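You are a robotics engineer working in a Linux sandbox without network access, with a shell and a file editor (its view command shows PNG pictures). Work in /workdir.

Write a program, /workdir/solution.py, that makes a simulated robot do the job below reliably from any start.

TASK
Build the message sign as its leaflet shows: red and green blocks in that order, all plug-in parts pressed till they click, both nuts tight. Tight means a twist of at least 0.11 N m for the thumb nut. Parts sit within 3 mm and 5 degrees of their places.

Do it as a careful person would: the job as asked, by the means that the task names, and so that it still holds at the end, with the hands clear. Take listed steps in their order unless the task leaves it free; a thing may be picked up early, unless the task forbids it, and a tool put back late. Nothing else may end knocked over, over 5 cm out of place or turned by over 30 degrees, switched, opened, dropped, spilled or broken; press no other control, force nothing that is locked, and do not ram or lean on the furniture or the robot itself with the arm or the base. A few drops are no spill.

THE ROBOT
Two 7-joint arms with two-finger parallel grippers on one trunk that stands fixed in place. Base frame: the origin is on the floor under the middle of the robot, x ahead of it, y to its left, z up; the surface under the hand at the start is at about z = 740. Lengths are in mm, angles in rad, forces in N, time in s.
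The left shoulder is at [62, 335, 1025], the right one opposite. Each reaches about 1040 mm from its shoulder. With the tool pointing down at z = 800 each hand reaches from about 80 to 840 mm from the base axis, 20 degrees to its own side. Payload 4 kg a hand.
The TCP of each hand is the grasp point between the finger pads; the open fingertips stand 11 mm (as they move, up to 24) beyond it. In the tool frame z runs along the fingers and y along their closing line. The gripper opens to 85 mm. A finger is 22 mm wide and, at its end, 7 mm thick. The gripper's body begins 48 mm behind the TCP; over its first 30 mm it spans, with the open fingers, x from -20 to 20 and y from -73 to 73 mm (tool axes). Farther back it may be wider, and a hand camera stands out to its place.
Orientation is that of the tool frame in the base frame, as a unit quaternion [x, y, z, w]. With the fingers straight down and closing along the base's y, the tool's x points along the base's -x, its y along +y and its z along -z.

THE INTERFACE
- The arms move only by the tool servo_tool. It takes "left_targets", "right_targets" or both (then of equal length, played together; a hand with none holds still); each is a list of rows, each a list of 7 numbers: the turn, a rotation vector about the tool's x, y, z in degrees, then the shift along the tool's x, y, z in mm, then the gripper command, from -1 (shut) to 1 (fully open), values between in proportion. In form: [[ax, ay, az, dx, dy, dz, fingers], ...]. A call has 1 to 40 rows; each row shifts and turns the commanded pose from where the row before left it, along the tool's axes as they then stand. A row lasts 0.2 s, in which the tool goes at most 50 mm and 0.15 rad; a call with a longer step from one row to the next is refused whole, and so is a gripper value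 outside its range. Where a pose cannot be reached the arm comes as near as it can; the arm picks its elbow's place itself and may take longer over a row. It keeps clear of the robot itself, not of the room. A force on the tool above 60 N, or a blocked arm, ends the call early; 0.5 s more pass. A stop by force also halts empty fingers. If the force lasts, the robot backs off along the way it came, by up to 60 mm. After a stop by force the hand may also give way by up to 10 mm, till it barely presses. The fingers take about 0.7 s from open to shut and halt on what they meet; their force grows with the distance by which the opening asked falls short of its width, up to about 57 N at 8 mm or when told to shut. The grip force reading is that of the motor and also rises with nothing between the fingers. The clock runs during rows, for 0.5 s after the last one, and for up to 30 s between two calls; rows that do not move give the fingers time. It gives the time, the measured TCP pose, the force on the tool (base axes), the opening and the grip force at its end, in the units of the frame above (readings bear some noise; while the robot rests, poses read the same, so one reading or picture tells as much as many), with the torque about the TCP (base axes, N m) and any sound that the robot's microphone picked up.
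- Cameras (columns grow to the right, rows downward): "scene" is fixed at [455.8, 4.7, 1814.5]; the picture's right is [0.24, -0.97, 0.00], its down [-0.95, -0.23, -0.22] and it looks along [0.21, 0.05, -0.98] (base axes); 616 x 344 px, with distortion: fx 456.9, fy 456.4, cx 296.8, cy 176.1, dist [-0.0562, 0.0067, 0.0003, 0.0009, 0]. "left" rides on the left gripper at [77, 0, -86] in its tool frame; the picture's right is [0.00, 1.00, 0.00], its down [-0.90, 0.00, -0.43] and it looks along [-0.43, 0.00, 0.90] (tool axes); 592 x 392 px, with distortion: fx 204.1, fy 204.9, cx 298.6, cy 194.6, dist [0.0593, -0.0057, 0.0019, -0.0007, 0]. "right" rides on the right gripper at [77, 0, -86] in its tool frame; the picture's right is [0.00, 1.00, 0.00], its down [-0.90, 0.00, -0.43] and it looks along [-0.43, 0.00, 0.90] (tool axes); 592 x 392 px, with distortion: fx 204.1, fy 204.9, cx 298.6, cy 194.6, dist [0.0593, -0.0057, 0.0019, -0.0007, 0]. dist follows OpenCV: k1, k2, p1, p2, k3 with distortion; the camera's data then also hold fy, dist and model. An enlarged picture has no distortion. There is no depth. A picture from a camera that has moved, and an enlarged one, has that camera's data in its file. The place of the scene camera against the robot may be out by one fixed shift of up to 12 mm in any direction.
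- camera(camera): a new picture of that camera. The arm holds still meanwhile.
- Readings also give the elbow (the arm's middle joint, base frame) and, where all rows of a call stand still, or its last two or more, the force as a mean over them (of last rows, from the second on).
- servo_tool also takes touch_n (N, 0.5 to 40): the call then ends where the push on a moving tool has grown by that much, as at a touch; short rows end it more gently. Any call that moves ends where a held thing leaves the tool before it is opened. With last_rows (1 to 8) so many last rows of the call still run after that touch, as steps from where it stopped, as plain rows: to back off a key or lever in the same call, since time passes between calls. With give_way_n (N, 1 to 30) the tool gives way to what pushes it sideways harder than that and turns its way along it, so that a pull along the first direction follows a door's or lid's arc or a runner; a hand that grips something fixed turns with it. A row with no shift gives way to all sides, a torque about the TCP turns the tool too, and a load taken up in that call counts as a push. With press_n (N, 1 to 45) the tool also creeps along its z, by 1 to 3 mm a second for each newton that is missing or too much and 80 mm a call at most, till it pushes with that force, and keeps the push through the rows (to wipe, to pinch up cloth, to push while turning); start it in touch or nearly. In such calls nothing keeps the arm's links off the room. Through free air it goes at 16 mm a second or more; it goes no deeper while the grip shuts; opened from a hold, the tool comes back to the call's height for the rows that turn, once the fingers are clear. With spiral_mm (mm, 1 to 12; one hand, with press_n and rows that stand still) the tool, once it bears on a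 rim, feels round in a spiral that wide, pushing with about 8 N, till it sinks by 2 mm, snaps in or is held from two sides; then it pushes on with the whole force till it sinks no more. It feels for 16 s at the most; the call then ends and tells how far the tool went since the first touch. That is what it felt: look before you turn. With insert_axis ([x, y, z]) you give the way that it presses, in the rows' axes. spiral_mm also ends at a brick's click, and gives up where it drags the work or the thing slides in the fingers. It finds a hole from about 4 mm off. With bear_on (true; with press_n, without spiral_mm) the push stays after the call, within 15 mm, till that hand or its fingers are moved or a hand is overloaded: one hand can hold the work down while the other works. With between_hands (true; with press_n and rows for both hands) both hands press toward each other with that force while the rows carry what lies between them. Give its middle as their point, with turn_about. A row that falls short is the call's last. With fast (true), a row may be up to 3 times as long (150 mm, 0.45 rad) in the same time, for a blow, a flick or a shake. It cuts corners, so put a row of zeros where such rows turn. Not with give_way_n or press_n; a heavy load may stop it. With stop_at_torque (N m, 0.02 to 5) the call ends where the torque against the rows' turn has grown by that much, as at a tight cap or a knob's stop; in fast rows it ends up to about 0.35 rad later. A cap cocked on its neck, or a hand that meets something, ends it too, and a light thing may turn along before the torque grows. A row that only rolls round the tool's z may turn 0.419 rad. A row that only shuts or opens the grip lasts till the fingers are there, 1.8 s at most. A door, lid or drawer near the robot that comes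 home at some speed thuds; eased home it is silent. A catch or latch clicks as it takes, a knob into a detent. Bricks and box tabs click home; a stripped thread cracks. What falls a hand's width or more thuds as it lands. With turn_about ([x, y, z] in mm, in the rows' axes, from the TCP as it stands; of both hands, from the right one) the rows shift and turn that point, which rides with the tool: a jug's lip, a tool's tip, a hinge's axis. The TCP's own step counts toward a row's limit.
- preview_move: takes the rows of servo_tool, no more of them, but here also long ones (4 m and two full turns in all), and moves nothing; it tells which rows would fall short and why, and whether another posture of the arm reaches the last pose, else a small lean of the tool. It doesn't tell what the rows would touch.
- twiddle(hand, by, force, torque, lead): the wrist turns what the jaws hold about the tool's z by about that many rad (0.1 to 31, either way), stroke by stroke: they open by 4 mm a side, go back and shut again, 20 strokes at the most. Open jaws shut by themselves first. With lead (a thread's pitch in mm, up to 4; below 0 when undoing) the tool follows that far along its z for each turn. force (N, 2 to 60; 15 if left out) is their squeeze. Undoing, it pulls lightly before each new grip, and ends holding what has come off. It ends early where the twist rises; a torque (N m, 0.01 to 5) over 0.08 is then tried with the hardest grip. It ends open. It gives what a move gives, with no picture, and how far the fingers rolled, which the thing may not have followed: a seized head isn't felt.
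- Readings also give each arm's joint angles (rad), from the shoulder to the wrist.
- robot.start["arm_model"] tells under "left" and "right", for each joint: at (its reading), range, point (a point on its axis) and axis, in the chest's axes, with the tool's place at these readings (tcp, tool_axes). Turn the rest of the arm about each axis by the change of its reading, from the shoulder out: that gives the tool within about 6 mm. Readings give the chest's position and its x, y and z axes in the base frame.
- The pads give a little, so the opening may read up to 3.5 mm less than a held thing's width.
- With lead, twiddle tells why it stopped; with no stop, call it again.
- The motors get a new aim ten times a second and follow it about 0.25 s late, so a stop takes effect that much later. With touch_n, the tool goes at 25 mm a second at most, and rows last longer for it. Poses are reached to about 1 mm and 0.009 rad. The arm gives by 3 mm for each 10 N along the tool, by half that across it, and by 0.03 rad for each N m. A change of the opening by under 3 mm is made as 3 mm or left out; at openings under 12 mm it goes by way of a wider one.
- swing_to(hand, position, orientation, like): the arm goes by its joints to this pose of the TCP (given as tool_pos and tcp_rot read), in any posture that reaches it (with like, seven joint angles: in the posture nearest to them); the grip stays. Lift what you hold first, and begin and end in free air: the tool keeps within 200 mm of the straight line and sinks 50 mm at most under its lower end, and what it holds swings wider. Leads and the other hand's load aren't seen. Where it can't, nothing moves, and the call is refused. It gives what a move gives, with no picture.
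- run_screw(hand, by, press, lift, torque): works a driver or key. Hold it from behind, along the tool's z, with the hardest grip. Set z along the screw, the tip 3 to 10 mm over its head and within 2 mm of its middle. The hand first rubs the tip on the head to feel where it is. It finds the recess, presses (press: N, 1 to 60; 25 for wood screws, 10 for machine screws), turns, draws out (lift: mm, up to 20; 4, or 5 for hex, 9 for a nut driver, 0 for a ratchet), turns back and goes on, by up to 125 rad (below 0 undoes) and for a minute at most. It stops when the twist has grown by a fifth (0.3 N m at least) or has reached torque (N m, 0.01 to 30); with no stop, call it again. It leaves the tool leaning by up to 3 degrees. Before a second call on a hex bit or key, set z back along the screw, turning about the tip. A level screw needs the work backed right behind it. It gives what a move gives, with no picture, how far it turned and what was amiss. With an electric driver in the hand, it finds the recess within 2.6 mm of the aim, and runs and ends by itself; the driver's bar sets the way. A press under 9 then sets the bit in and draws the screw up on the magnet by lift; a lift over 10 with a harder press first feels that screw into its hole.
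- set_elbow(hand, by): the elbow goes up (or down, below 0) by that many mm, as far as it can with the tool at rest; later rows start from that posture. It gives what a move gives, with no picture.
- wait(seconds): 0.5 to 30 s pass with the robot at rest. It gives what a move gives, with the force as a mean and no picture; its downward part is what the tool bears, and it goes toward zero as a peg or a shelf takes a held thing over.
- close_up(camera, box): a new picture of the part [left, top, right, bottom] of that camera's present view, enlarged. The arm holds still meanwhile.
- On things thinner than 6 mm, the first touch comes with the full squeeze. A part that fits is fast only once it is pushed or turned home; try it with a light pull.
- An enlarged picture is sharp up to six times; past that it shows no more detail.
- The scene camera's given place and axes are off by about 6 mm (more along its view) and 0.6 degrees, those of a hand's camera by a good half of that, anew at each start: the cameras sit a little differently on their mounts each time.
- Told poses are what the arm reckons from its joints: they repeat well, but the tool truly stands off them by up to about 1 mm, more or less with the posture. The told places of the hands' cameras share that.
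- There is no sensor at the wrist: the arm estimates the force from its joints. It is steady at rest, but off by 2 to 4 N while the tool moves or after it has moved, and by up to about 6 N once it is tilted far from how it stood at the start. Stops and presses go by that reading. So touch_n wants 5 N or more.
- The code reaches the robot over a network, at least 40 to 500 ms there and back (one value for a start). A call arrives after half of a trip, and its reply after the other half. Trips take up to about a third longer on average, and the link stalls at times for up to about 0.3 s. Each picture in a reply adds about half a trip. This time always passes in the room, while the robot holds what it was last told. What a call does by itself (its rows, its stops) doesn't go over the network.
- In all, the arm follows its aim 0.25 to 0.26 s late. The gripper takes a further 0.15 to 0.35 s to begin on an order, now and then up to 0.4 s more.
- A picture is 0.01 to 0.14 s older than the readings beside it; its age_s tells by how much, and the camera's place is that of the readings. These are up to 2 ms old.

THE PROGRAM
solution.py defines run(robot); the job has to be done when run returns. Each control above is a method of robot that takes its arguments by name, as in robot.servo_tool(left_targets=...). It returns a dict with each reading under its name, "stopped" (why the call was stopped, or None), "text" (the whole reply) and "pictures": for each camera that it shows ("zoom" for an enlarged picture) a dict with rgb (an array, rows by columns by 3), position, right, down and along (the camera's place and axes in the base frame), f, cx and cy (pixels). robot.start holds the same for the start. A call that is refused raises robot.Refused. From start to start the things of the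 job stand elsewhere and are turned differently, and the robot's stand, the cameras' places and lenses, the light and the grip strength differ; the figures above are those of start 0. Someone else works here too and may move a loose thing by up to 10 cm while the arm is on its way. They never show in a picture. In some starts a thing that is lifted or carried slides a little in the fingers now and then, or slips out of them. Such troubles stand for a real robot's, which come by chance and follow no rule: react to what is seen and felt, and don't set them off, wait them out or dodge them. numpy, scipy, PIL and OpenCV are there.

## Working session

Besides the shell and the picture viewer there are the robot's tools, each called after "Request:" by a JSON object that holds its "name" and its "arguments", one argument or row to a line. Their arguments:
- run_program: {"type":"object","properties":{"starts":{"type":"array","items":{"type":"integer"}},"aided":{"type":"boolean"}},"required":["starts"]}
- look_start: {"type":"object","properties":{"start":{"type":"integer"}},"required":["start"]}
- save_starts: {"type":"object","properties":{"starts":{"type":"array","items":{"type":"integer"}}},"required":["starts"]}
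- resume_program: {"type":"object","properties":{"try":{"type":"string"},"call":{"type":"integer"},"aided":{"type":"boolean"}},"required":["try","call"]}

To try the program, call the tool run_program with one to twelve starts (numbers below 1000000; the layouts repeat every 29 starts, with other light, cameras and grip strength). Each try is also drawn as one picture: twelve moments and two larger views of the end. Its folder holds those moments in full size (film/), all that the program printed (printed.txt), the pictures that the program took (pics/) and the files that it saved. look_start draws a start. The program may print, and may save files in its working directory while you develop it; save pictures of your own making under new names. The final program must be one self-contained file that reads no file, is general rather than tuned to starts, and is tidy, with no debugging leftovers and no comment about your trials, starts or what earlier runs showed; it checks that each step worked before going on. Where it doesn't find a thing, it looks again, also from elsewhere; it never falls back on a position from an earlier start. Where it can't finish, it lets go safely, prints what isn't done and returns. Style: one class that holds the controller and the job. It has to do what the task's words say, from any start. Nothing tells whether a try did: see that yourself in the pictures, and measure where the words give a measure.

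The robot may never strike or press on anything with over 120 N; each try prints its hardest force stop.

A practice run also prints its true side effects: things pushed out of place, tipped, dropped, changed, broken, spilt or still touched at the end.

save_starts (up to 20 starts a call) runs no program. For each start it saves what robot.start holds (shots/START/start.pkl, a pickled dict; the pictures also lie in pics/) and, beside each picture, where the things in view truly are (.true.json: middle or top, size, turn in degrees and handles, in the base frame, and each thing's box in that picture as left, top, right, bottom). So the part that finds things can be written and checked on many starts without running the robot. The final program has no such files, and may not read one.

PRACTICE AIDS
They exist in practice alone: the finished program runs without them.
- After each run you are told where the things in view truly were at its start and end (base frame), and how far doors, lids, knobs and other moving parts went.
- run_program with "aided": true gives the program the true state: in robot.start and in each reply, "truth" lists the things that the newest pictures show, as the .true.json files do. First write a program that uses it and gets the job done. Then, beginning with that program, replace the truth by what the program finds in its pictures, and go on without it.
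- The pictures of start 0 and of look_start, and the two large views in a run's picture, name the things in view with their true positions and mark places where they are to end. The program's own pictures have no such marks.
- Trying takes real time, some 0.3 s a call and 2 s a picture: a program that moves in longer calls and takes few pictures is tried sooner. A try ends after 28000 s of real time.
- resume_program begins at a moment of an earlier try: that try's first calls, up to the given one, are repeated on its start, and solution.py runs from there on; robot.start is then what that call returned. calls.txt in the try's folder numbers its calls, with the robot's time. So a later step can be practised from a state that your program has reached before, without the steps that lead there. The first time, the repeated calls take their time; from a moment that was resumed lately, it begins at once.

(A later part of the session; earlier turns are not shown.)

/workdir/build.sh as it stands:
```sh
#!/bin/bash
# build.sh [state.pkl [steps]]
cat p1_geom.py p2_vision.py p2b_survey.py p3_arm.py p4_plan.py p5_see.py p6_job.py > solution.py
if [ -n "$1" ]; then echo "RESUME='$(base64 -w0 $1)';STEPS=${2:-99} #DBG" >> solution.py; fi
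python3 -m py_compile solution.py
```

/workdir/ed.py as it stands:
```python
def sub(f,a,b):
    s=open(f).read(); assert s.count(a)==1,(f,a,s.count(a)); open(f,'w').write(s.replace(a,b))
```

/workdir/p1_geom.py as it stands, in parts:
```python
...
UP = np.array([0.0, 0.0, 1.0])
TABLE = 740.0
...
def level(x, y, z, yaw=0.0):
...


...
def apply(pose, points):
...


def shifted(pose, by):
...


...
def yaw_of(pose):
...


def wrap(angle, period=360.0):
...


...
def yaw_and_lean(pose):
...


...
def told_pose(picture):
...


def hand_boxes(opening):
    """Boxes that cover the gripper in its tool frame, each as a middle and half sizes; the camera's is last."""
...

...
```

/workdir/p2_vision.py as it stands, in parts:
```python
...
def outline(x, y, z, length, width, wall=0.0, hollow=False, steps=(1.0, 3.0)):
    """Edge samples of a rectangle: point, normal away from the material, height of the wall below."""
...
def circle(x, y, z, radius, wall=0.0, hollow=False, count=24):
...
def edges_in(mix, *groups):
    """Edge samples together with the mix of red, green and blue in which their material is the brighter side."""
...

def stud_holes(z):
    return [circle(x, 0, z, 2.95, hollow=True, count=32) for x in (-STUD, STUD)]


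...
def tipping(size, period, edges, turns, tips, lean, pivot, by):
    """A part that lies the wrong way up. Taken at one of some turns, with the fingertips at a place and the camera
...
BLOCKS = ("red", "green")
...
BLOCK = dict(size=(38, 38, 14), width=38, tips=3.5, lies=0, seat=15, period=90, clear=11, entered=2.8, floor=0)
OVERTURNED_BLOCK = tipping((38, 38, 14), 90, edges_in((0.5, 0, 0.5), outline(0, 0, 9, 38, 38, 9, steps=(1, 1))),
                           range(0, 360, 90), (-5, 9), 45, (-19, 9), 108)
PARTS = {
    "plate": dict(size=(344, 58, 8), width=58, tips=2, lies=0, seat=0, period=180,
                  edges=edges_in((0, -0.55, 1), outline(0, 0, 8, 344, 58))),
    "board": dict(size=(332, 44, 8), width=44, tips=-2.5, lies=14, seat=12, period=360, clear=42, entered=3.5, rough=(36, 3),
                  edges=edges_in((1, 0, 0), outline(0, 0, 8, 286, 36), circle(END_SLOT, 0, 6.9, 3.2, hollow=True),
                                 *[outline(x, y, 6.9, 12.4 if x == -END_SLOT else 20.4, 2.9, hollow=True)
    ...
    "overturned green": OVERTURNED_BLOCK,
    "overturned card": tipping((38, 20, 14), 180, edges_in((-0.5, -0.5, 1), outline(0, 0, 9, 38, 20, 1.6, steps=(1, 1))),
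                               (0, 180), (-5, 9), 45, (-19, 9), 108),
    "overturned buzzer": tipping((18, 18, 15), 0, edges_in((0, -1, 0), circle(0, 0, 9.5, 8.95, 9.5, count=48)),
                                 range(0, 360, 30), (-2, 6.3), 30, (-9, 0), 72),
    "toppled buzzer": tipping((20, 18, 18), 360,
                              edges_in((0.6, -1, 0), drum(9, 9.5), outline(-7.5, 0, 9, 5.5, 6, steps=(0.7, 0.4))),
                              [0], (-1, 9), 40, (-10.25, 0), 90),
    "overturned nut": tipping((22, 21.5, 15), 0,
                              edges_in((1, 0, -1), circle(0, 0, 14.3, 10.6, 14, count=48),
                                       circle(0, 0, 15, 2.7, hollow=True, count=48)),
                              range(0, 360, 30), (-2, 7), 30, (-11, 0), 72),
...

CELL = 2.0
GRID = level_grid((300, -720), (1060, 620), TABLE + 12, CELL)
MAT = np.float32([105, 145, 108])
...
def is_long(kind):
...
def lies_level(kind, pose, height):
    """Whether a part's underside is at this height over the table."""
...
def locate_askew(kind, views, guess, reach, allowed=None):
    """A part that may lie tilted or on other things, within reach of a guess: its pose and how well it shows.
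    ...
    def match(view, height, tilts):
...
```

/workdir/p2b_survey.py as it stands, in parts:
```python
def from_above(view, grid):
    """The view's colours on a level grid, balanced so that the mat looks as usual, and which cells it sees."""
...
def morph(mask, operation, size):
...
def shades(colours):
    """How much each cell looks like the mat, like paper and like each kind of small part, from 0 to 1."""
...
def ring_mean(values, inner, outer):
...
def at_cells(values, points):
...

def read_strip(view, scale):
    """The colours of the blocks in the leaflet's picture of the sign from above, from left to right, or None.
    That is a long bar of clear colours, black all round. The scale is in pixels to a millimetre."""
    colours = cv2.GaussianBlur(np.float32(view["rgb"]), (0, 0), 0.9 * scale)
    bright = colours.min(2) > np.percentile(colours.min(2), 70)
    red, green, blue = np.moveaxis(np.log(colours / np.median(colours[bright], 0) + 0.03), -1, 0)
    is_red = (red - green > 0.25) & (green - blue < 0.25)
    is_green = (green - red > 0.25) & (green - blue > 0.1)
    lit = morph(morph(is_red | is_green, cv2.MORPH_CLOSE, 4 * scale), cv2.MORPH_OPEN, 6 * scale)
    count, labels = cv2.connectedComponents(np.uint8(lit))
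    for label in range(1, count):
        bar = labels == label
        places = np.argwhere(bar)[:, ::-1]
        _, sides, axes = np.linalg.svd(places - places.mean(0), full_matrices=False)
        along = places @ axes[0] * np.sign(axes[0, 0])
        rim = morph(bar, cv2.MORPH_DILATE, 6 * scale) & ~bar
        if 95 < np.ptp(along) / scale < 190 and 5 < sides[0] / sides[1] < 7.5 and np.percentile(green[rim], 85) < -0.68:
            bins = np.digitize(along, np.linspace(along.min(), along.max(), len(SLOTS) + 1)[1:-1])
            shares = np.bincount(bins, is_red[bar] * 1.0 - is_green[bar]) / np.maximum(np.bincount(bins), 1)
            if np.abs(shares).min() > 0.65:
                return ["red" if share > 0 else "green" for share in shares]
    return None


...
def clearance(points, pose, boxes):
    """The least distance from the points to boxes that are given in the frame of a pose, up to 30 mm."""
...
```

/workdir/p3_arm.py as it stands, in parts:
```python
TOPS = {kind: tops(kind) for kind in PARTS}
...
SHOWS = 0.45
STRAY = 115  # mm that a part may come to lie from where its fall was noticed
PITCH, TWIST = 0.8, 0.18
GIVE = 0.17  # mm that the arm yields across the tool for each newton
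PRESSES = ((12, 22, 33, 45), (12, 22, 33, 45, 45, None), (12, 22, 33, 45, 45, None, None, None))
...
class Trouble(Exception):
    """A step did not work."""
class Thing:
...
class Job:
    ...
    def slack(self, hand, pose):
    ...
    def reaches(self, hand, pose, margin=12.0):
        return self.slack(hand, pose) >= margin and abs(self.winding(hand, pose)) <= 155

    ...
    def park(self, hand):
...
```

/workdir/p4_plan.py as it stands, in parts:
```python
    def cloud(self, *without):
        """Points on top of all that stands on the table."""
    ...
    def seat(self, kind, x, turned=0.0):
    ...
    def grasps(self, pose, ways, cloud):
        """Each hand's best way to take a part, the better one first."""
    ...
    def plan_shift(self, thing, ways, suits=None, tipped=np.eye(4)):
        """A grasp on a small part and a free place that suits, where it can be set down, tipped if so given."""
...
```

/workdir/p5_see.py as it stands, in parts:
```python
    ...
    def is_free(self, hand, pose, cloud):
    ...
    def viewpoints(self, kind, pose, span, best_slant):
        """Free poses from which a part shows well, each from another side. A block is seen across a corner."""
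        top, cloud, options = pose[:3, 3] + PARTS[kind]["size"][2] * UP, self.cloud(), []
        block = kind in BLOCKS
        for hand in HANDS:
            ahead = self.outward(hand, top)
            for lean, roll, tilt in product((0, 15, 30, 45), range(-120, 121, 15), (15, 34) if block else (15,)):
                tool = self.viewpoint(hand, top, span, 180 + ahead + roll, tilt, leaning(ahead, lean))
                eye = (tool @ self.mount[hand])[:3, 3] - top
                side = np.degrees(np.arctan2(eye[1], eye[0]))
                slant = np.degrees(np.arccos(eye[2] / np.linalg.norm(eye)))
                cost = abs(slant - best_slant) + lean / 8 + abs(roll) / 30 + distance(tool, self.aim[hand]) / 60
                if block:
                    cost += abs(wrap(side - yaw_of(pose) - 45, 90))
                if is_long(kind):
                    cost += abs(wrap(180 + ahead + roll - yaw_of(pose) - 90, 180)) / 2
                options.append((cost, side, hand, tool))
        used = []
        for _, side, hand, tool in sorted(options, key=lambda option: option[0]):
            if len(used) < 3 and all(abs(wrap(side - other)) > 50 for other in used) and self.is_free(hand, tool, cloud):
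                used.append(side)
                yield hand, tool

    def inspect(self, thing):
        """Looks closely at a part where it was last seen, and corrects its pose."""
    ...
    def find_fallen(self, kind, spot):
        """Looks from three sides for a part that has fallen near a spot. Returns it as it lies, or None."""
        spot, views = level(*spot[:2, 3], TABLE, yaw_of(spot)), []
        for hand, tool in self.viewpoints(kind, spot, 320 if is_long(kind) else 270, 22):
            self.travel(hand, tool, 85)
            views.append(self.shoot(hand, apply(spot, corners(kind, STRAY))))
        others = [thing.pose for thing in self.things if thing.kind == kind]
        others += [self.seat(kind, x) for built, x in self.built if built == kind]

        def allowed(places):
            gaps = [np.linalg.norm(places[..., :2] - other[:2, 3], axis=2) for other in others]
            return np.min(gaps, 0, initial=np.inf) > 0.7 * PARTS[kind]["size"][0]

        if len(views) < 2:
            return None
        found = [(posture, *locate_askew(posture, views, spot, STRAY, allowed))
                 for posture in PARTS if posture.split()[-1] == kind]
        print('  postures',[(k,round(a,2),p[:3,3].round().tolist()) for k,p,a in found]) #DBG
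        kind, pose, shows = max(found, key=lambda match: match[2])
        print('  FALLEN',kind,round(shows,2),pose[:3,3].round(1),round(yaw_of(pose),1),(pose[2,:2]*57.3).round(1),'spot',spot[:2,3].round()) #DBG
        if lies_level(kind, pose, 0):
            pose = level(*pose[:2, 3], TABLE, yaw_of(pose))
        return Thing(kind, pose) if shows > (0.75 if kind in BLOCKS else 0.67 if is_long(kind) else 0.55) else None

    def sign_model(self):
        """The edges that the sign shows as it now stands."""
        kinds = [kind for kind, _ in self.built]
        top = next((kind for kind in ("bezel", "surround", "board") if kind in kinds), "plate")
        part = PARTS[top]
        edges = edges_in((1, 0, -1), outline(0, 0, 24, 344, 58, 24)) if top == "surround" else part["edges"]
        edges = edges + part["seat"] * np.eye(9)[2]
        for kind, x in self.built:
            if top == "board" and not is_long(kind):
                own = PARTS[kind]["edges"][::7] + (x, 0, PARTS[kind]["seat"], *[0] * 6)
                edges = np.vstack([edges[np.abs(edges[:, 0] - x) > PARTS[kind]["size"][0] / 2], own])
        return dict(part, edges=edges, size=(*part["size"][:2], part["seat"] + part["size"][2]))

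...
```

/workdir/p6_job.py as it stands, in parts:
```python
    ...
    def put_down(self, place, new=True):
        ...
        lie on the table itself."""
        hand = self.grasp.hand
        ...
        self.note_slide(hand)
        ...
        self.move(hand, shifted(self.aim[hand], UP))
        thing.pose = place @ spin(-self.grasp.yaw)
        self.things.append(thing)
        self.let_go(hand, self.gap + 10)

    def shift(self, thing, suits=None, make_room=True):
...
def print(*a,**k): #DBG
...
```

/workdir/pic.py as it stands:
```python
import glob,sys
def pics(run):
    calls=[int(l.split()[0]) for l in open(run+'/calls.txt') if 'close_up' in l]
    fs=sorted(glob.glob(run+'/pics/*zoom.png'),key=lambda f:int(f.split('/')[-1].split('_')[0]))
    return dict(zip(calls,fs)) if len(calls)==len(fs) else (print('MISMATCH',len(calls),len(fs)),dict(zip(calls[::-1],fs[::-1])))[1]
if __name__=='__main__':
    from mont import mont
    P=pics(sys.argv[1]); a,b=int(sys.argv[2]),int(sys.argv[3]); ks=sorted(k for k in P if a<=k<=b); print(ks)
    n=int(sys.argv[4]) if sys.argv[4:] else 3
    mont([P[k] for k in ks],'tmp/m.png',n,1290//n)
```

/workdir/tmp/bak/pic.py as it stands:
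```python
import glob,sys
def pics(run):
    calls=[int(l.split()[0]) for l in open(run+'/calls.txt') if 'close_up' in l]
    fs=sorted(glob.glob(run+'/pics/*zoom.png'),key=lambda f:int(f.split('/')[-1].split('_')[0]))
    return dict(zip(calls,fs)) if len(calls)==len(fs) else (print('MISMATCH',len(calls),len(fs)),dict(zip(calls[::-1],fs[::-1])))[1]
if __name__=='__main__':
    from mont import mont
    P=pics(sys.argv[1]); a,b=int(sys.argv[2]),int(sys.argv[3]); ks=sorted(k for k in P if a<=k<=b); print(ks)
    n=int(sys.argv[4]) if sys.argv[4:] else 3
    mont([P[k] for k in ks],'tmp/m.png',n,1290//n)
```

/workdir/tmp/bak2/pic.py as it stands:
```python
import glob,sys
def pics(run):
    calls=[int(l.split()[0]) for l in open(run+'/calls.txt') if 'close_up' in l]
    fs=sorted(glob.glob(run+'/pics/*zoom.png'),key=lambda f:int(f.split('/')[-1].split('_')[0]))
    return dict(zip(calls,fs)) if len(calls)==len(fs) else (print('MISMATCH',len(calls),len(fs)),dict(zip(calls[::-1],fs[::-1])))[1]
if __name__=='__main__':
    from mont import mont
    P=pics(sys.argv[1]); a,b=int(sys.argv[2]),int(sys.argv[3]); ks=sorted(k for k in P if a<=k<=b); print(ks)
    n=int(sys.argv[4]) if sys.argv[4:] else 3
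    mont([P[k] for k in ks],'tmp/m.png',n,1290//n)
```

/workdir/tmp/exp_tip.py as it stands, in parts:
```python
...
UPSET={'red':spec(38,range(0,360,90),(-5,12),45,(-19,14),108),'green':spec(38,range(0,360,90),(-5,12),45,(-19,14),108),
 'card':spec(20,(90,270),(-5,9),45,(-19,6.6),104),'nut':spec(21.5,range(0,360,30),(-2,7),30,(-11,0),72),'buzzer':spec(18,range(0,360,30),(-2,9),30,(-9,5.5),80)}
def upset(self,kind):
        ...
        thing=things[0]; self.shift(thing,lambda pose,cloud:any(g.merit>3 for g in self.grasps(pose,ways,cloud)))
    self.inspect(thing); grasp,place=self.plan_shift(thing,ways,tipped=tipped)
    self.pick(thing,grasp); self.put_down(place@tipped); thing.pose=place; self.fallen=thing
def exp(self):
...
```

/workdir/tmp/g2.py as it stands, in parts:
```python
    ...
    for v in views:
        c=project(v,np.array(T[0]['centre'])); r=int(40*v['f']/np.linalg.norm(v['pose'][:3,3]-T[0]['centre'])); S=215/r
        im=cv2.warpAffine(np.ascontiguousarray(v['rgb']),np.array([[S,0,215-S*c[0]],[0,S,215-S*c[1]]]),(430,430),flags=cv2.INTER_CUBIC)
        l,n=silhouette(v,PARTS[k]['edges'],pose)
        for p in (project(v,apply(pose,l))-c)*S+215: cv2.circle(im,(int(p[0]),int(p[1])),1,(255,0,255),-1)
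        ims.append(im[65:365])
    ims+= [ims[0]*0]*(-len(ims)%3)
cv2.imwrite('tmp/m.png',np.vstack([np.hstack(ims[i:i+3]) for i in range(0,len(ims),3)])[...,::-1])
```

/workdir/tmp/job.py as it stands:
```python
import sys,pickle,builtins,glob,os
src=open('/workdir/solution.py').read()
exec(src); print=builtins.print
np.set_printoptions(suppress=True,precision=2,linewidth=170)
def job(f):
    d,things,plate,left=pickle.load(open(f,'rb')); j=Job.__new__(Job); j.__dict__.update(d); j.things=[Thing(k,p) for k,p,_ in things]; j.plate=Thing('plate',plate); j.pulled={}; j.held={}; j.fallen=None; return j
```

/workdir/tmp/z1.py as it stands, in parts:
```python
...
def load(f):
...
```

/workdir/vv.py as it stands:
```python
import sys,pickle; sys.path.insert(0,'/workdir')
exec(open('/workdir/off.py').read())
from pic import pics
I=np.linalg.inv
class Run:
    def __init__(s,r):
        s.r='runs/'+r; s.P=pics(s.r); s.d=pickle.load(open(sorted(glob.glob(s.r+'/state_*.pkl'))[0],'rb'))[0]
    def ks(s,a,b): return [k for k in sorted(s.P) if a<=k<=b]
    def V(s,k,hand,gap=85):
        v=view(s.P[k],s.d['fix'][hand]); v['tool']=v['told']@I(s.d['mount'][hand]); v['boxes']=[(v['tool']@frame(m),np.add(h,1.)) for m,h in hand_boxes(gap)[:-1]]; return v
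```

View /workdir/tmp/m.png

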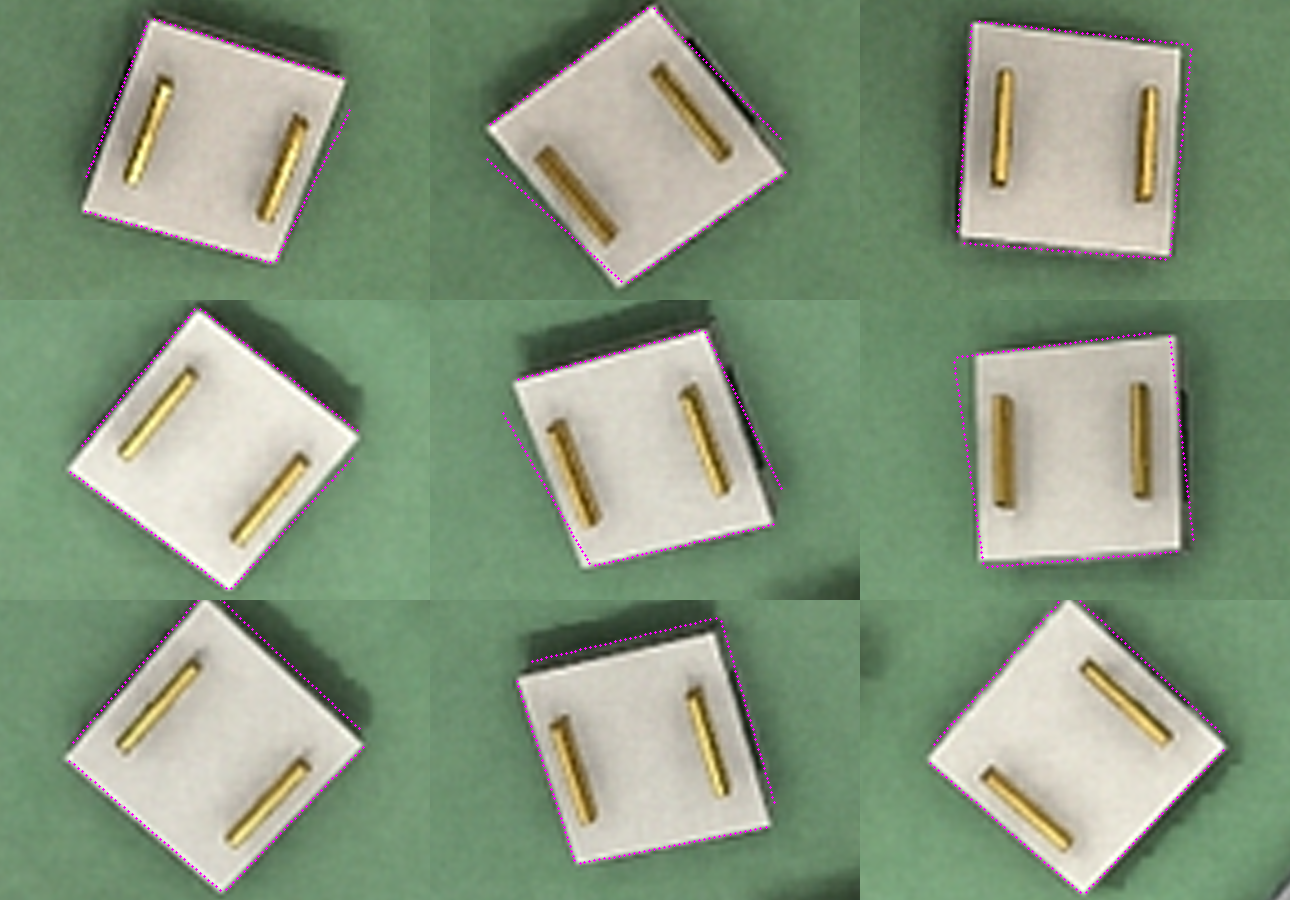

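```bash
cd /workdir && cat > tmp/e2.py <<'EOF'
from ed import sub
sub('p2_vision.py','''OVERTURNED_BLOCK = tipping((38, 38, 14), 90, edges_in((0.5, 0, 0.5), outline(0, 0, 9, 38, 38, 9, steps=(1, 1))),
                           range(0, 360, 90), (-5, 9), 45, (-19, 9), 108)
''','''OVERTURNED_BLOCK = tipping((38, 38, 14), 180,
                           np.vstack([pins(20), edges_in((0.5, 0, 0.5), outline(0, 0, 9, 38, 38, steps=(1, 1)))]),
                           range(0, 360, 90), (-5, 9), 45, (-19, 9), 108)
''')
sub('p2_vision.py','''    "overturned card": tipping((38, 20, 14), 180, edges_in((-0.5, -0.5, 1), outline(0, 0, 9, 38, 20, 1.6, steps=(1, 1))),
''','''    "overturned card": tipping((38, 20, 14), 180,
                               np.vstack([edges_in((-0.5, -0.5, 1), outline(0, 0, 9, 38, 20, 1.6, steps=(1, 1))), pins(12)]),
''')
sub('p2_vision.py','''def stud_holes(z):''','''def pins(length):
    """Edge samples of the two golden rows of pins of a part that lies on its back."""
    return edges_in((1, 0, -1), *(outline(x, 0, 14, 2.5, length, 5, steps=(0.6, 1)) for x in (-12.9, 12.9)))


def stud_holes(z):''')
sub('p3_arm.py','''        return self.slack(hand, pose) >= margin and abs''','''        return margin <= self.slack(hand, pose) <= 480 and abs''')
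sub('p6_job.py','''        thing.pose = place

''','''        thing.pose = place
        self.park(grasp.hand)

''')
EOF
./px tmp/e2.py; ./build.sh; cat > tmp/g3.py <<'EOF'
from vv import *
for f in sys.argv[1:]:
    kind,spot,views,others,T=pickle.load(open(f,'rb'))
    spot=level(*spot[:2,3],TABLE,yaw_of(spot))
    def allowed(places): return np.min([np.linalg.norm(places[...,:2]-o[:2,3],axis=2) for o in others],0,initial=np.inf)>0.7*PARTS[kind]['size'][0]
    out=[]
    for k in PARTS:
        if k.split()[-1]==kind:
            pose,ag=locate_askew(k,views,spot,115,allowed); out.append(f"{k[:4]} {ag:.2f} {apply(pose,(0,0,PARTS[k]['size'][2]/2)).round()} {np.degrees(np.arccos(min(pose[2,2],1))):.0f}")
    print(f[5:],kind,'|',' | '.join(out),'| T',[(t['centre'],t.get('tilt')) for t in T[:1]])
EOF
(./px tmp/g3.py runs/070_start132/fall_{19,33,67,97}.pkl runs/054_start116/fall_197.pkl & ./px tmp/g3.py runs/070_start132/fall_{128,158,188,214}.pkl runs/055_start118/fall_402.pkl; wait); ./px tmp/g1.py
```

```text
070_start132/fall_128.pkl green | gree 0.15 [ 468. -148.  747.] 0 | over 1.02 [541. -87. 747.] 0 | T [([541.0, -87.0, 747.0], 180)]
070_start132/fall_158.pkl green | gree 0.76 [541. -52. 747.] 0 | over 0.45 [ 476. -163.  756.] 7 | T [([540.0, -53.0, 747.0], 0)]
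070_start132/fall_188.pkl card | card 0.68 [518.  13. 747.] 0 | over 1.00 [518.  13. 747.] 0 | T [([519.0, 13.0, 747.0], 180)]
070_start132/fall_214.pkl card | card 0.92 [540. -98. 746.] 0 | over 0.37 [539. -98. 747.] 0 | T [([541.0, -98.0, 747.0], 0)]
055_start118/fall_402.pkl card | card 0.64 [ 649. -213.  747.] 0 | over 0.95 [ 649. -213.  747.] 0 | T [([649.0, -213.0, 747.0], 180)]
070_start132/fall_19.pkl red | red 0.38 [634. 151. 745.] 8 | over 0.98 [553. 152. 747.] 0 | T [([552.0, 151.0, 747.0], 180)]
070_start132/fall_33.pkl red | red 0.37 [565. 290. 749.] 3 | over 0.99 [553. 153. 749.] 0 | T [([552.0, 151.0, 747.0], 180)]
070_start132/fall_67.pkl red | red 0.86 [556. 160. 747.] 0 | over 0.56 [561. 159. 757.] 21 | T [([554.0, 160.0, 747.0], 0)]
070_start132/fall_97.pkl green | gree 0.14 [ 464. -149.  747.] 0 | over 0.91 [540. -88. 746.] 0 | T [([540.0, -88.0, 747.0], 180)]
054_start116/fall_197.pkl green | gree 0.13 [622. 135. 747.] 0 | over 0.78 [656. 251. 754.] 26 | T [([656.0, 251.0, 755.0], 152)]
red 1.0 [682.79 -18.33 754.71] 5.343794140832929 [0.56 0.29] 17.5
overturned red 0.98 [596.44 -30.73 739.98] -19.160403230509868 [-0.01  0.  ] 23.6
red 1.0 [679.02  19.84 755.18] 5.400229251834174 [ 0.13 -0.08] 18.2
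overturned red 1.05 [640.46 185.25 739.84] -76.3930775444827 [ 0. -0.] 25.0
green 0.13 [621.86 134.87 739.98] 5.292806641250632 [-0. -0.] [[656.0, 251.0, 755.0], [603.0, -322.0, 747.0]]
overturned green 0.78 [653.37 252.08 747.49] -28.214766607908565 [-24.82   0.32] [[656.0, 251.0, 755.0], [603.0, -322.0, 747.0]]
```

```bash
cd /workdir && python3 pic.py runs/070_start132 $((64+105)) $((64+128)) 4; sed -n '170,192p' runs/070_start132/calls.txt | tr '\n' ';'
```

```text
MISMATCH 75 51
[174, 179, 187]
170 516.4 s servo_tool;171 517.6 s servo_tool;172 519.5 s servo_tool;173 521.8 s servo_tool;174 522.2 s close_up;175 523.8 s servo_tool;176 525.2 s servo_tool;177 526.8 s servo_tool;178 528.1 s servo_tool;179 528.6 s close_up;180 531.6 s servo_tool;181 533.3 s servo_tool;182 534.4 s servo_tool;183 535.8 s servo_tool;184 537.4 s servo_tool;185 538.6 s swing_to;186 540.0 s servo_tool;187 540.5 s close_up;188 543.9 s servo_tool;189 545.3 s servo_tool;190 546.8 s servo_tool;191 548.0 s servo_tool;192 549.2 s servo_tool;
```

View /workdir/tmp/m.png

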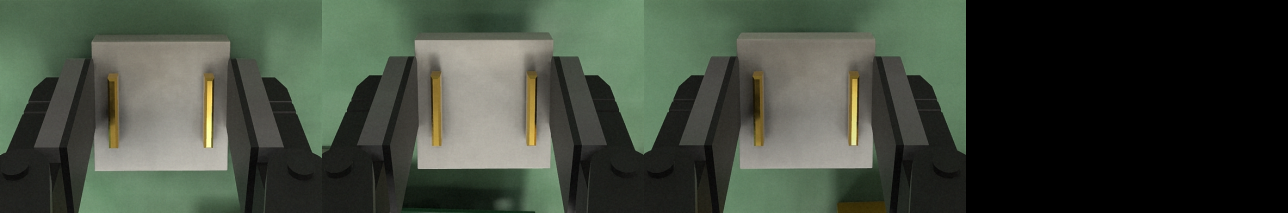

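```bash
cd /workdir && cat > tmp/g4.py <<'EOF'
exec(open('tmp/job.py').read())
from pic import pics
from dev import load
j=job('runs/069_start132/state_64.pkl')
P=pics('runs/070_start132')
for k in (174,179,187):
    p=load(P[k]); tool=told_pose(p)@np.linalg.inv(j.mount['right']); print(k,tool[:3,3],yaw_and_lean(tool))
    if k==179:
        T=shifted(tool,-25*UP); 
        for t in j.things+[Thing('plate',j.sign)]: 
            c=clearance(apply(t.pose,TOPS[t.kind]),T,hand_boxes(52))
            if c<30: print(t.kind,t.pose[:3,3],c)
        print(clearance(j.unknown,T,hand_boxes(52)))
EOF
./px tmp/g4.py; grep -n "" runs/070_start132/printed.txt | head
```

```text
MISMATCH 75 51
174 [539.77 -87.26 769.2 ] (-179.73380928790928, array([ -0.31, -15.95]))
179 [535.7  -36.09 791.1 ] (179.9976030254521, array([-0.08, -0.41]))
30.0
187 [540.01 -87.92 793.69] (-179.6252739451278, array([ -0.57, -15.97]))
1:Trouble: the fingers missed the red block.
2:SHORT left  [ 9.26 -1.6  -6.13] 4.680935029911968 514 [0.082, 0.077, -0.162, 2.531, 0.106, 0.07, -0.826] [92.1, 333.0, 1443.9] [-0.9, 0.7, 0.9] []
3:refused it found no way there; nothing moved
4:SHORT left  [ 9.27 -1.5  -6.06] 4.658001233491256 514 [0.049, 0.079, -0.194, 2.531, 0.12, 0.07, -0.84] [92.1, 334.1, 1444.0] [-0.4, -0.2, 0.7] []
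5:Trouble: something lies where the green block is to go.
6:SHORT left  [-10.6   -7.46  -0.32] 11.580719822267087 156 [1.229, 1.347, 1.833, 1.442, 1.527, -1.684, -3.063] [210.0, -53.0, 1112.2] [0.6, 0.7, 0.2] []
7:Traceback (most recent call last):
8:  File "<frozen runpy>", line 203, in _run_module_as_main
9:  File "<frozen runpy>", line 88, in _run_code
```

```bash
cd /workdir && python3 - <<'EOF'
s=open('tmp/exp_tip.py').read()
s=s.replace("""    self.inspect(thing); grasp,place=self.plan_shift(thing,ways,tipped=tipped)
""","""    self.inspect(thing); plan=self.plan_shift(thing,ways,tipped=tipped)
    if not plan:
        c=self.cloud(thing); print('noplan',[(g.hand,g.merit,g.yaw) for g in self.grasps(thing.pose,ways,c)]); raise Trouble('no plan')
    grasp,place=plan
""").replace("thing.pose=place; self.fallen=thing","thing.pose=place; self.fallen=thing; self.park(grasp.hand)")
open('tmp/exp_tip.py','w').write(s)
EOF
cat > tmp/g5.py <<'EOF'
exec(open('tmp/job.py').read())
exec(open('tmp/exp_tip.py').read())
j=job('runs/069_start132/state_64.pkl')
def low(pose): 
    return min(pose[2,3]+pose[2,:3]@m-np.abs(pose[2,:3])@h for m,h in hand_boxes(30))-TABLE
for name,(ways,tipped) in list(UPSET.items())+[(k,(p['ways'],p['tipped'])) for k,p in PARTS.items() if 'tipped' in p]:
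    w=ways[0]; L=lambda pose,o: np.round([pose[2,3]+pose[2,:3]@m-np.abs(pose[2,:3])@h for m,h in hand_boxes(o)],1)[[0,1,4,5,6]]
    print(name,'pick',L(w[1],w[2]+8),L(w[1],w[2]+14)[0],'place',L(tipped@w[1],w[2]+8),L(tipped@w[1],w[2]+14)[0],'shut',L(w[1],w[2])[0],L(tipped@w[1],w[2])[0])
EOF
./px tmp/g5.py
```

```text
red pick [ 5.  24.1 48.  51.5 16.2] 5.7 place [  4.6  15.6  28.3  19.7 106.6] 5.1 shut 4.2 4.1
green pick [ 5.  24.1 48.  51.5 16.2] 5.7 place [  4.6  15.6  28.3  19.7 106.6] 5.1 shut 4.2 4.1
card pick [ 1.5 20.6 45.9 49.4 14.1] 1.8 place [  3.8  16.7  33.   27.1 111.1] 4.0 shut 1.2 3.6
nut pick [ 1.9 26.4 59.5 73.  49.8] 2.3 place [  3.7  24.   51.   56.5 123.8] 4.1 shut 1.5 3.4
buzzer pick [ 3.8 28.3 61.6 75.  51.9] 4.1 place [ -0.7  16.3  38.6  38.8 114.7] -0.4 shut 3.5 -0.9
overturned red pick [ 2.  21.1 45.  48.5 13.2] 2.7 place [  4.   14.9  27.7  19.  106. ] 4.4 shut 1.2 3.5
overturned green pick [ 2.  21.1 45.  48.5 13.2] 2.7 place [  4.   14.9  27.7  19.  106. ] 4.4 shut 1.2 3.5
overturned card pick [ 1.5 20.6 45.9 49.4 14.1] 1.8 place [  3.7  14.6  28.3  19.6 106.5] 3.9 shut 1.2 3.5
overturned buzzer pick [ 1.1 25.6 58.9 72.3 49.2] 1.4 place [  1.5  21.8  48.9  54.5 121.8] 1.8 shut 0.8 1.2
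toppled buzzer pick [ 2.2 23.2 51.5 58.4 26.9] 2.5 place [  1.   18.   40.4  40.5 116.5] 1.3 shut 1.9 0.8
overturned nut pick [ 1.9 26.4 59.5 73.  49.8] 2.3 place [  3.7  24.   51.   56.5 123.8] 4.1 shut 1.5 3.4
toppled nut pick [ 3.9 28.4 61.5 75.  51.8] 4.3 place [  2.9  23.2  50.1  55.7 123. ] 3.3 shut 3.5 2.6
```

```bash
cd /workdir && sed -i "s/(-2,9),30,(-9,5.5),80/(0,9),30,(-9,5.5),72/" tmp/exp_tip.py && ./build.sh runs/069_start132/state_64.pkl && cat tmp/exp_tip.py >> solution.py && echo "KINDS=['buzzer','nut']" >> solution.py
```

```text
(no output)
```

Request:
{"name": "resume_program", "arguments": {
  "try": "069_start132",
  "call": 64,
  "aided": true
}}

```text
start 132: the program ran to its end; ended at 762 s after 191 calls; force stops 0; side effects: none; picture: runs/071_start132/film.png
truly, at the start (base frame, mm): sign back plate middle [618.0, -91.0, 764.0], turned -86.0 degrees; driver board middle [454.0, 112.0, 758.0], turned -92.0 degrees; sign surround middle [467.0, -272.0, 752.0], turned -88.0 degrees; sign window middle [721.0, 109.0, 755.0], turned -93.0 degrees; sign bezel middle [762.0, -254.0, 756.0], turned -86.0 degrees; green dot matrix block middle [618.0, 224.0, 747.0], turned 169.0 degrees; red dot matrix block middle [560.0, 155.0, 747.0], turned -44.0 degrees; red dot matrix block middle [565.0, -510.0, 747.0], turned 51.0 degrees; green dot matrix block middle [740.0, -475.0, 747.0], turned 121.0 degrees; red dot matrix block middle [570.0, 309.0, 747.0], turned -63.0 degrees; red dot matrix block middle [634.0, 128.0, 747.0], turned -84.0 degrees; controller card middle [666.0, -489.0, 747.0], turned 12.0 degrees; buzzer middle [552.0, -334.0, 748.0], turned -7.0 degrees; thumb nut middle [547.0, -289.0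, 747.0], turned 50.0 degrees; thumb nut middle [578.0, -407.0, 747.0], turned 101.0 degrees; parts rest middle [454.0, 112.0, 747.0], turned -92.0 degrees
truly, at the end (base frame, mm): sign back plate middle [618.0, -91.0, 764.0], turned -86.0 degrees; driver board middle [454.0, 112.0, 758.0], turned -92.0 degrees; sign surround middle [467.0, -272.0, 752.0], turned -88.0 degrees; sign window middle [721.0, 109.0, 755.0], turned -93.0 degrees; sign bezel middle [762.0, -254.0, 756.0], turned -86.0 degrees; green dot matrix block middle [618.0, 224.0, 747.0], turned 169.0 degrees; red dot matrix block middle [560.0, 155.0, 747.0], turned -44.0 degrees; red dot matrix block middle [565.0, -510.0, 747.0], turned 51.0 degrees; green dot matrix block middle [740.0, -475.0, 747.0], turned 121.0 degrees; red dot matrix block middle [570.0, 309.0, 747.0], turned -63.0 degrees; red dot matrix block middle [634.0, 128.0, 747.0], turned -84.0 degrees; controller card middle [666.0, -489.0, 747.0], turned 12.0 degrees; buzzer middle [519.0, -49.0, 748.0], turned -170.0 degrees; thumb nut middle [547.0, -289.0, 747.0], turned 50.0 degrees; thumb nut middle [554.0, -360.0, 747.0], turned 135.0 degrees; power lead middle [569.0, -625.0, 743.0]
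Trouble: the fingers missed the buzzer.
```

```bash
cd /workdir && cut -c1-230 runs/071_start132/log.txt | grep -v "taken\|held"
```

```text
== EXP buzzer 0
  locate buzzer 0.85 1.0 [ 551.5 -332.9  740.1] 0.0
pick buzzer right 8.0 30 [ 0.   0.1 -0.1] None
  put buzzer -0.0 0.2
  postures [('buzzer', 0.47, [522.0, -47.0, 740.0]), ('overturned buzzer', 0.65, [520.0, -47.0, 747.0]), ('toppled buzzer', 0.64, [524.0, -47.0, 740.0])]
  FALLEN overturned buzzer 0.65 [520.1 -46.9 747.1] -0.1 [-40.3  -0.3] spot [528. -48.]
  TRUTH 22 [([527.0, -46.0, 749.0], 90)] found mid [525.4 -46.9 752.5]
pick overturned buzzer right 8.3 25 [ 0.3  0.1 -0.5] None
  gap 0.0
Trouble: the fingers missed the buzzer.
  postures [('buzzer', 0.52, [524.0, -43.0, 740.0]), ('overturned buzzer', 0.6, [520.0, -44.0, 743.0]), ('toppled buzzer', 0.73, [522.0, -44.0, 740.0])]
  FALLEN toppled buzzer 0.73 [522.1 -44.1 739.9] -170.0 [ 0. -0.] spot [520. -47.]
  TRUTH 41 [([525.0, -44.0, 749.0], 90)] found mid [522.1 -44.1 749. ]
  locate toppled buzzer 0.46 0.52 [521.9 -43.9 740. ] -174.0
pick toppled buzzer left 5.9 40 [ 0.   0.5 -0.1] None
  put toppled buzzer 0.3 0.2
  postures [('buzzer', 0.78, [519.0, -49.0, 740.0]), ('overturned buzzer', 0.76, [519.0, -49.0, 745.0]), ('toppled buzzer', 0.42, [517.0, -54.0, 744.0])]
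  FALLEN buzzer 0.78 [518.8 -49.3 739.9] 0.0 [-0.  0.] spot [528. -48.]
  TRUTH 71 [([519.0, -49.0, 748.0], 0)] found mid [518.8 -49.3 747.5]
== EXP nut 81
  locate nut 0.8 0.73 [ 577.7 -406.2  739.9] -0.0
pick nut right 7.9 30 [-0.2  0.3 -0.3] None
  put nut -0.8 0.5
  postures [('nut', 0.54, [561.0, -359.0, 739.0]), ('overturned nut', 0.57, [470.0, -430.0, 748.0]), ('toppled nut', 0.78, [557.0, -359.0, 740.0])]
  FALLEN toppled nut 0.78 [ 557.  -358.5  740. ] -1.3 [0. 0.] spot [ 564. -360.]
  TRUTH 103 [([557.0, -359.0, 751.0], 90)] found mid [ 557.  -358.5  751. ]
  locate toppled nut 0.77 0.63 [ 557.9 -358.6  740.2] -0.92
pick toppled nut right 8.0 30 [0.1 0.5 0.1] None
  put toppled nut -5.5 0.2
  postures [('nut', 0.62, [553.0, -359.0, 740.0]), ('overturned nut', 0.82, [553.0, -359.0, 740.0]), ('toppled nut', 0.42, [553.0, -356.0, 742.0])]
  FALLEN overturned nut 0.82 [ 553.3 -359.   739.9] 0.0 [ 0. -0.] spot [ 564. -360.]
  TRUTH 130 [([554.0, -360.0, 747.0], 180)] found mid [ 553.3 -359.   747.5]
  locate overturned nut 0.83 0.79 [ 553.6 -358.9  740.1] 0.0
pick overturned nut right 8.0 30 [-0.2  0.2 -0.5] None
  put overturned nut -1.8 0.3
  postures [('nut', 0.54, [560.0, -359.0, 740.0]), ('overturned nut', 0.57, [470.0, -430.0, 748.0]), ('toppled nut', 0.78, [557.0, -359.0, 741.0])]
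  FALLEN toppled nut 0.78 [ 557.  -359.1  741.3] 0.1 [ 4.1 -1.4] spot [ 564. -360.]
  TRUTH 156 [([557.0, -360.0, 751.0], 90)] found mid [ 557.  -359.1  751. ]
  locate toppled nut 0.77 0.67 [ 557.9 -358.8  740.2] -0.1
pick toppled nut right 8.0 30 [-0.1 -0.3  0.3] None
  put toppled nut -5.1 0.3
  postures [('nut', 0.6, [553.0, -360.0, 740.0]), ('overturned nut', 0.56, [471.0, -430.0, 748.0]), ('toppled nut', 0.41, [558.0, -360.0, 740.0])]
  FALLEN nut 0.6 [ 553.4 -359.6  740. ] -0.0 [0. 0.] spot [ 564. -360.]
  TRUTH 183 [([554.0, -360.0, 747.0], 0)] found mid [ 553.4 -359.6  747.5]
```

```bash
cd /workdir && sed -i 's/r=int(40\*v/r=int((40 if PARTS[k]["size"][0]>30 else 22)*v/; s/ims.append(im\[65:365\])/ims.append(cv2.resize(im,(215,215),interpolation=cv2.INTER_AREA))/; s/(255,0,255),-1)/(255,0,255),-1) if 0 else cv2.circle(im,(int(p[0]),int(p[1])),2,(255,0,255),-1)/; s/np.hstack(ims\[i:i+3\]) for i in range(0,len(ims),3)/np.hstack((ims+[ims[0]*0]*3)[i:i+6]) for i in range(0,len(ims),6)/' tmp/g2.py && R=runs/071_start132 && ./px tmp/g2.py $R/fall_22.pkl:toppled_buzzer $R/fall_41.pkl:toppled_buzzer $R/fall_71.pkl:buzzer runs/055_start116/fall_352.pkl:overturned_buzzer $R/fall_103.pkl:toppled_nut $R/fall_130.pkl:overturned_nut $R/fall_183.pkl:nut runs/055_start111/fall_338.pkl:toppled_buzzer
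```

```text
runs/071_start132/fall_22.pkl toppled buzzer 0.64 [523.83 -46.68 740.02] -178.8 [0. 0.] [527.0, -46.0, 749.0] [0.74, 0.84, 0.19]
runs/071_start132/fall_41.pkl toppled buzzer 0.72 [522.08 -44.08 739.93] -170.0 [ 0. -0.] [525.0, -44.0, 749.0] [0.74, 0.79, 0.54]
runs/071_start132/fall_71.pkl buzzer 0.78 [518.78 -49.31 739.92] 0.0 [-0.  0.] [519.0, -49.0, 748.0] [1.0, 1.0, 0.17]
runs/055_start116/fall_352.pkl overturned buzzer 1.05 [552.49 109.76 740.06] -46.4 [-0.  0.] [552.0, 110.0, 748.0] [1.0, 1.0, 1.0]
runs/071_start132/fall_103.pkl toppled nut 0.77 [ 557.01 -358.53  740.  ] -1.2 [0. 0.] [557.0, -359.0, 751.0] [0.85, 0.75, 0.66]
runs/071_start132/fall_130.pkl overturned nut 0.81 [ 553.28 -359.03  739.85] 0.0 [ 0. -0.] [554.0, -360.0, 747.0] [0.8, 0.82, 0.81]
runs/071_start132/fall_183.pkl nut 0.61 [ 553.44 -359.65  739.97] -0.0 [ 0. -0.] [554.0, -360.0, 747.0] [0.66, 0.7, 0.3]
runs/055_start111/fall_338.pkl toppled buzzer 0.41 [ 579.55 -129.88  740.  ] -180.0 [0. 0.] [578.0, -130.0, 748.0] [0.2, 0.58, 0.29]
```

View /workdir/tmp/m.png

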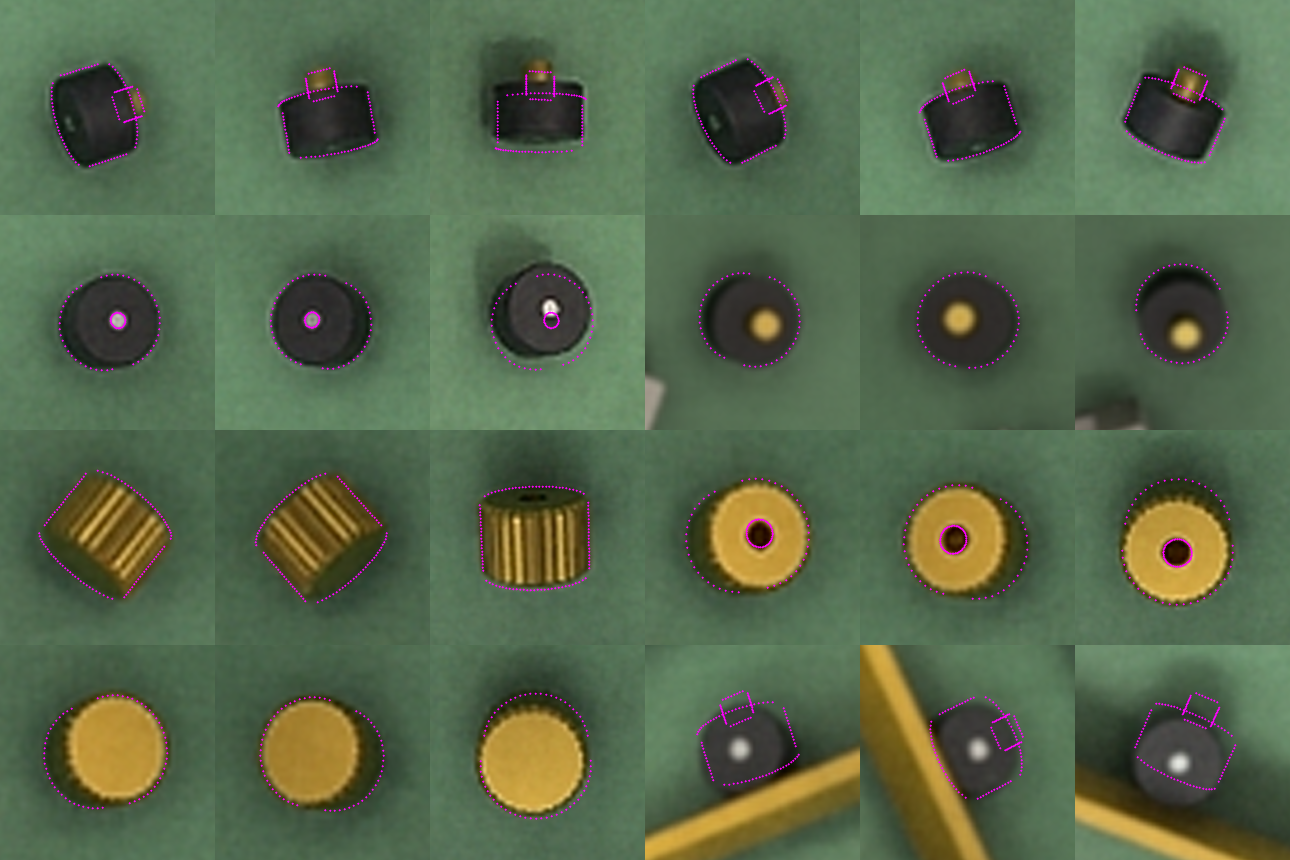

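```bash
cd /workdir && cat > tmp/e3.py <<'EOF'
from ed import sub
sub('p2_vision.py','''    "overturned buzzer": tipping((18, 18, 15), 0, edges_in((0, -1, 0), circle(0, 0, 9.5, 8.95, 9.5, count=48)),
''','''    "overturned buzzer": tipping((18, 18, 15), 0,
                                 np.vstack([edges_in((0, -1, 0), circle(0, 0, 9.5, 8.95, 9.5, count=48)),
                                            edges_in((1, 0, -1), circle(0, 0, 15, 2.9, count=32))]),
''')
sub('p2_vision.py','''circle(0, 0, 14.3, 10.6, 14, count=48),
                                       circle(0, 0, 15, 2.7, hollow=True, count=48)),''','''circle(0, 0, 14.3, 10.6, 14, count=64),
                                       circle(0, 0, 15, 2.7, hollow=True)),''')
sub('p5_see.py','''                options.append((cost, side, hand, tool))
        used = []
        for _, side, hand, tool in sorted(options, key=lambda option: option[0]):
            if len(used) < 3 and all(abs(wrap(side - other)) > 50 for other in used) and self.is_free(hand, tool, cloud):
''','''                if self.is_free(hand, tool, cloud):
                    options.append((cost, side, hand, tool))
        options.sort(key=lambda option: option[0])
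        used = []
        for _, side, hand, tool in sorted(options, key=lambda option: option[2] != options[0][2]):
            if len(used) < 3 and all(abs(wrap(side - other)) > 50 for other in used):
''')
sub('p5_see.py','''"""Free poses from which a part shows well, each from another side. A block is seen across a corner."""''','''"""Free poses from which a part shows well, each from another side and if possible all of one hand. A block is
        seen across a corner."""''')
s=open('p5_see.py').read()
a=s.index('        others = [thing.pose for thing in self.things if thing.kind == kind]'); b=s.index('    def sign_model')
s=s[:a]+'''        if len(views) < 2:
            return None
        others = [thing.pose for thing in self.things if thing.kind == kind]
        others += [self.seat(kind, x) for built, x in self.built if built == kind]
        posture, pose, shows = identify(kind, views, spot, others)
        print('  FALLEN',posture,round(shows,2),pose[:3,3].round(1),round(yaw_of(pose),1),(pose[2,:2]*57.3).round(1),'spot',spot[:2,3].round()) #DBG
        if lies_level(posture, pose, 0):
            pose = level(*pose[:2, 3], TABLE, yaw_of(pose))
        enough = 0.67 if is_long(kind) or kind in BLOCKS else 0.55
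        return Thing(posture, pose) if shows > enough + 0.08 * (posture in BLOCKS) else None

'''+s[b:]
open('p5_see.py','w').write(s)
sub('p2b_survey.py','''def read_strip(''','''def identify(kind, views, spot, others):
    """How a fallen part lies near a spot, away from the others of its kind: posture, pose and how well it shows.
    A part with few edges is only sought where two views show its colour."""
    allowed = np.ones(GRID.shape[:2], bool)
    if kind in ("buzzer", "card", "nut"):
        sights = [from_above(view, GRID) for view in views]
        allowed = sum(morph(ring_mean(shades(colours)[kind] * seen, 0, 5) > 0.4, cv2.MORPH_DILATE, 15)
                      for colours, seen in sights) > 1
    for other in others:
        allowed &= np.linalg.norm(GRID[..., :2] - other[:2, 3], axis=2) > 0.7 * PARTS[kind]["size"][0]
    found = [(posture, *locate_askew(posture, views, spot, STRAY, lambda places: at_cells(allowed, places)))
             for posture in PARTS if posture.split()[-1] == kind]
    print('  postures',[(k,round(a,2),p[:3,3].round().tolist()) for k,p,a in found]) #DBG
    return max(found, key=lambda match: match[2])


def read_strip(''')
sub('p3_arm.py','STRAY = 115  # mm that a part may come to lie from where its fall was noticed\n','')
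sub('p2_vision.py','CELL = 2.0\n','STRAY = 115  # mm that a part may come to lie from where its fall was noticed\nCELL = 2.0\n')
EOF
./px tmp/e3.py; ./build.sh; cat > tmp/g3.py <<'EOF'
from vv import *
import builtins
L=[]
def print(*a): L.append(a)
for f in sys.argv[1:]:
    kind,spot,views,others,T=pickle.load(open(f,'rb'))
    if kind not in ('buzzer','card','nut'): continue
    spot=level(*spot[:2,3],TABLE,yaw_of(spot)); t=time.time()
    k,pose,ag=identify(kind,views,spot,others)
    mid=apply(pose,(0,0,PARTS[k]['size'][2]/2)); T=sorted(T,key=lambda t:np.linalg.norm(mid-t['centre']))
    builtins.print(f[5:],k,round(ag,2),'err',T and round(np.linalg.norm(mid-T[0]['centre']),1),'tilt',round(np.degrees(np.arccos(min(1,pose[2,2])))),'T',T and (T[0]['centre'][2],T[0].get('tilt')),[a for _,a,_ in L[-1][1]],round(time.time()-t),flush=True)
EOF
ls runs/*/fall_*.pkl > tmp/falls.txt; (./px tmp/g3.py $(awk 'NR%2' tmp/falls.txt) > tmp/o1 & ./px tmp/g3.py $(awk 'NR%2==0' tmp/falls.txt) > tmp/o2; wait); sort tmp/o1 tmp/o2
```

```text
  postures [('buzzer', 0.66, [654.0, 160.0, 753.0]), ('overturned buzzer', 0.4, [648.0, 102.0, 760.0]), ('toppled buzzer', 0.62, [663.0, 101.0, 760.0])]
  postures [('buzzer', 0.82, [577.0, -130.0, 740.0]), ('overturned buzzer', 0.44, [577.0, -130.0, 745.0]), ('toppled buzzer', 0.51, [625.0, -17.0, 752.0])]Traceback (most recent call last):
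  File "/workdir/tmp/g3.py", line 11, in <module>
    builtins.print(f[5:],k,round(ag,2),'err',T and round(np.linalg.norm(mid-T[0]['centre']),1),'tilt',round(np.degrees(np.arccos(min(1,pose[2,2])))),'T',T and (T[0]['centre'][2],T[0].get('tilt')),[a for _,a,_ in L[-1][1]],round(time.time()-t),flush=True)
                                                                                                                                                                                                                    ~^^^^
IndexError: list index out of range
Traceback (most recent call last):
  File "/workdir/tmp/g3.py", line 11, in <module>
    builtins.print(f[5:],k,round(ag,2),'err',T and round(np.linalg.norm(mid-T[0]['centre']),1),'tilt',round(np.degrees(np.arccos(min(1,pose[2,2])))),'T',T and (T[0]['centre'][2],T[0].get('tilt')),[a for _,a,_ in L[-1][1]],round(time.time()-t),flush=True)
                                                                                                                                                                                                                    ~^^^^
IndexError: list index out of range
```

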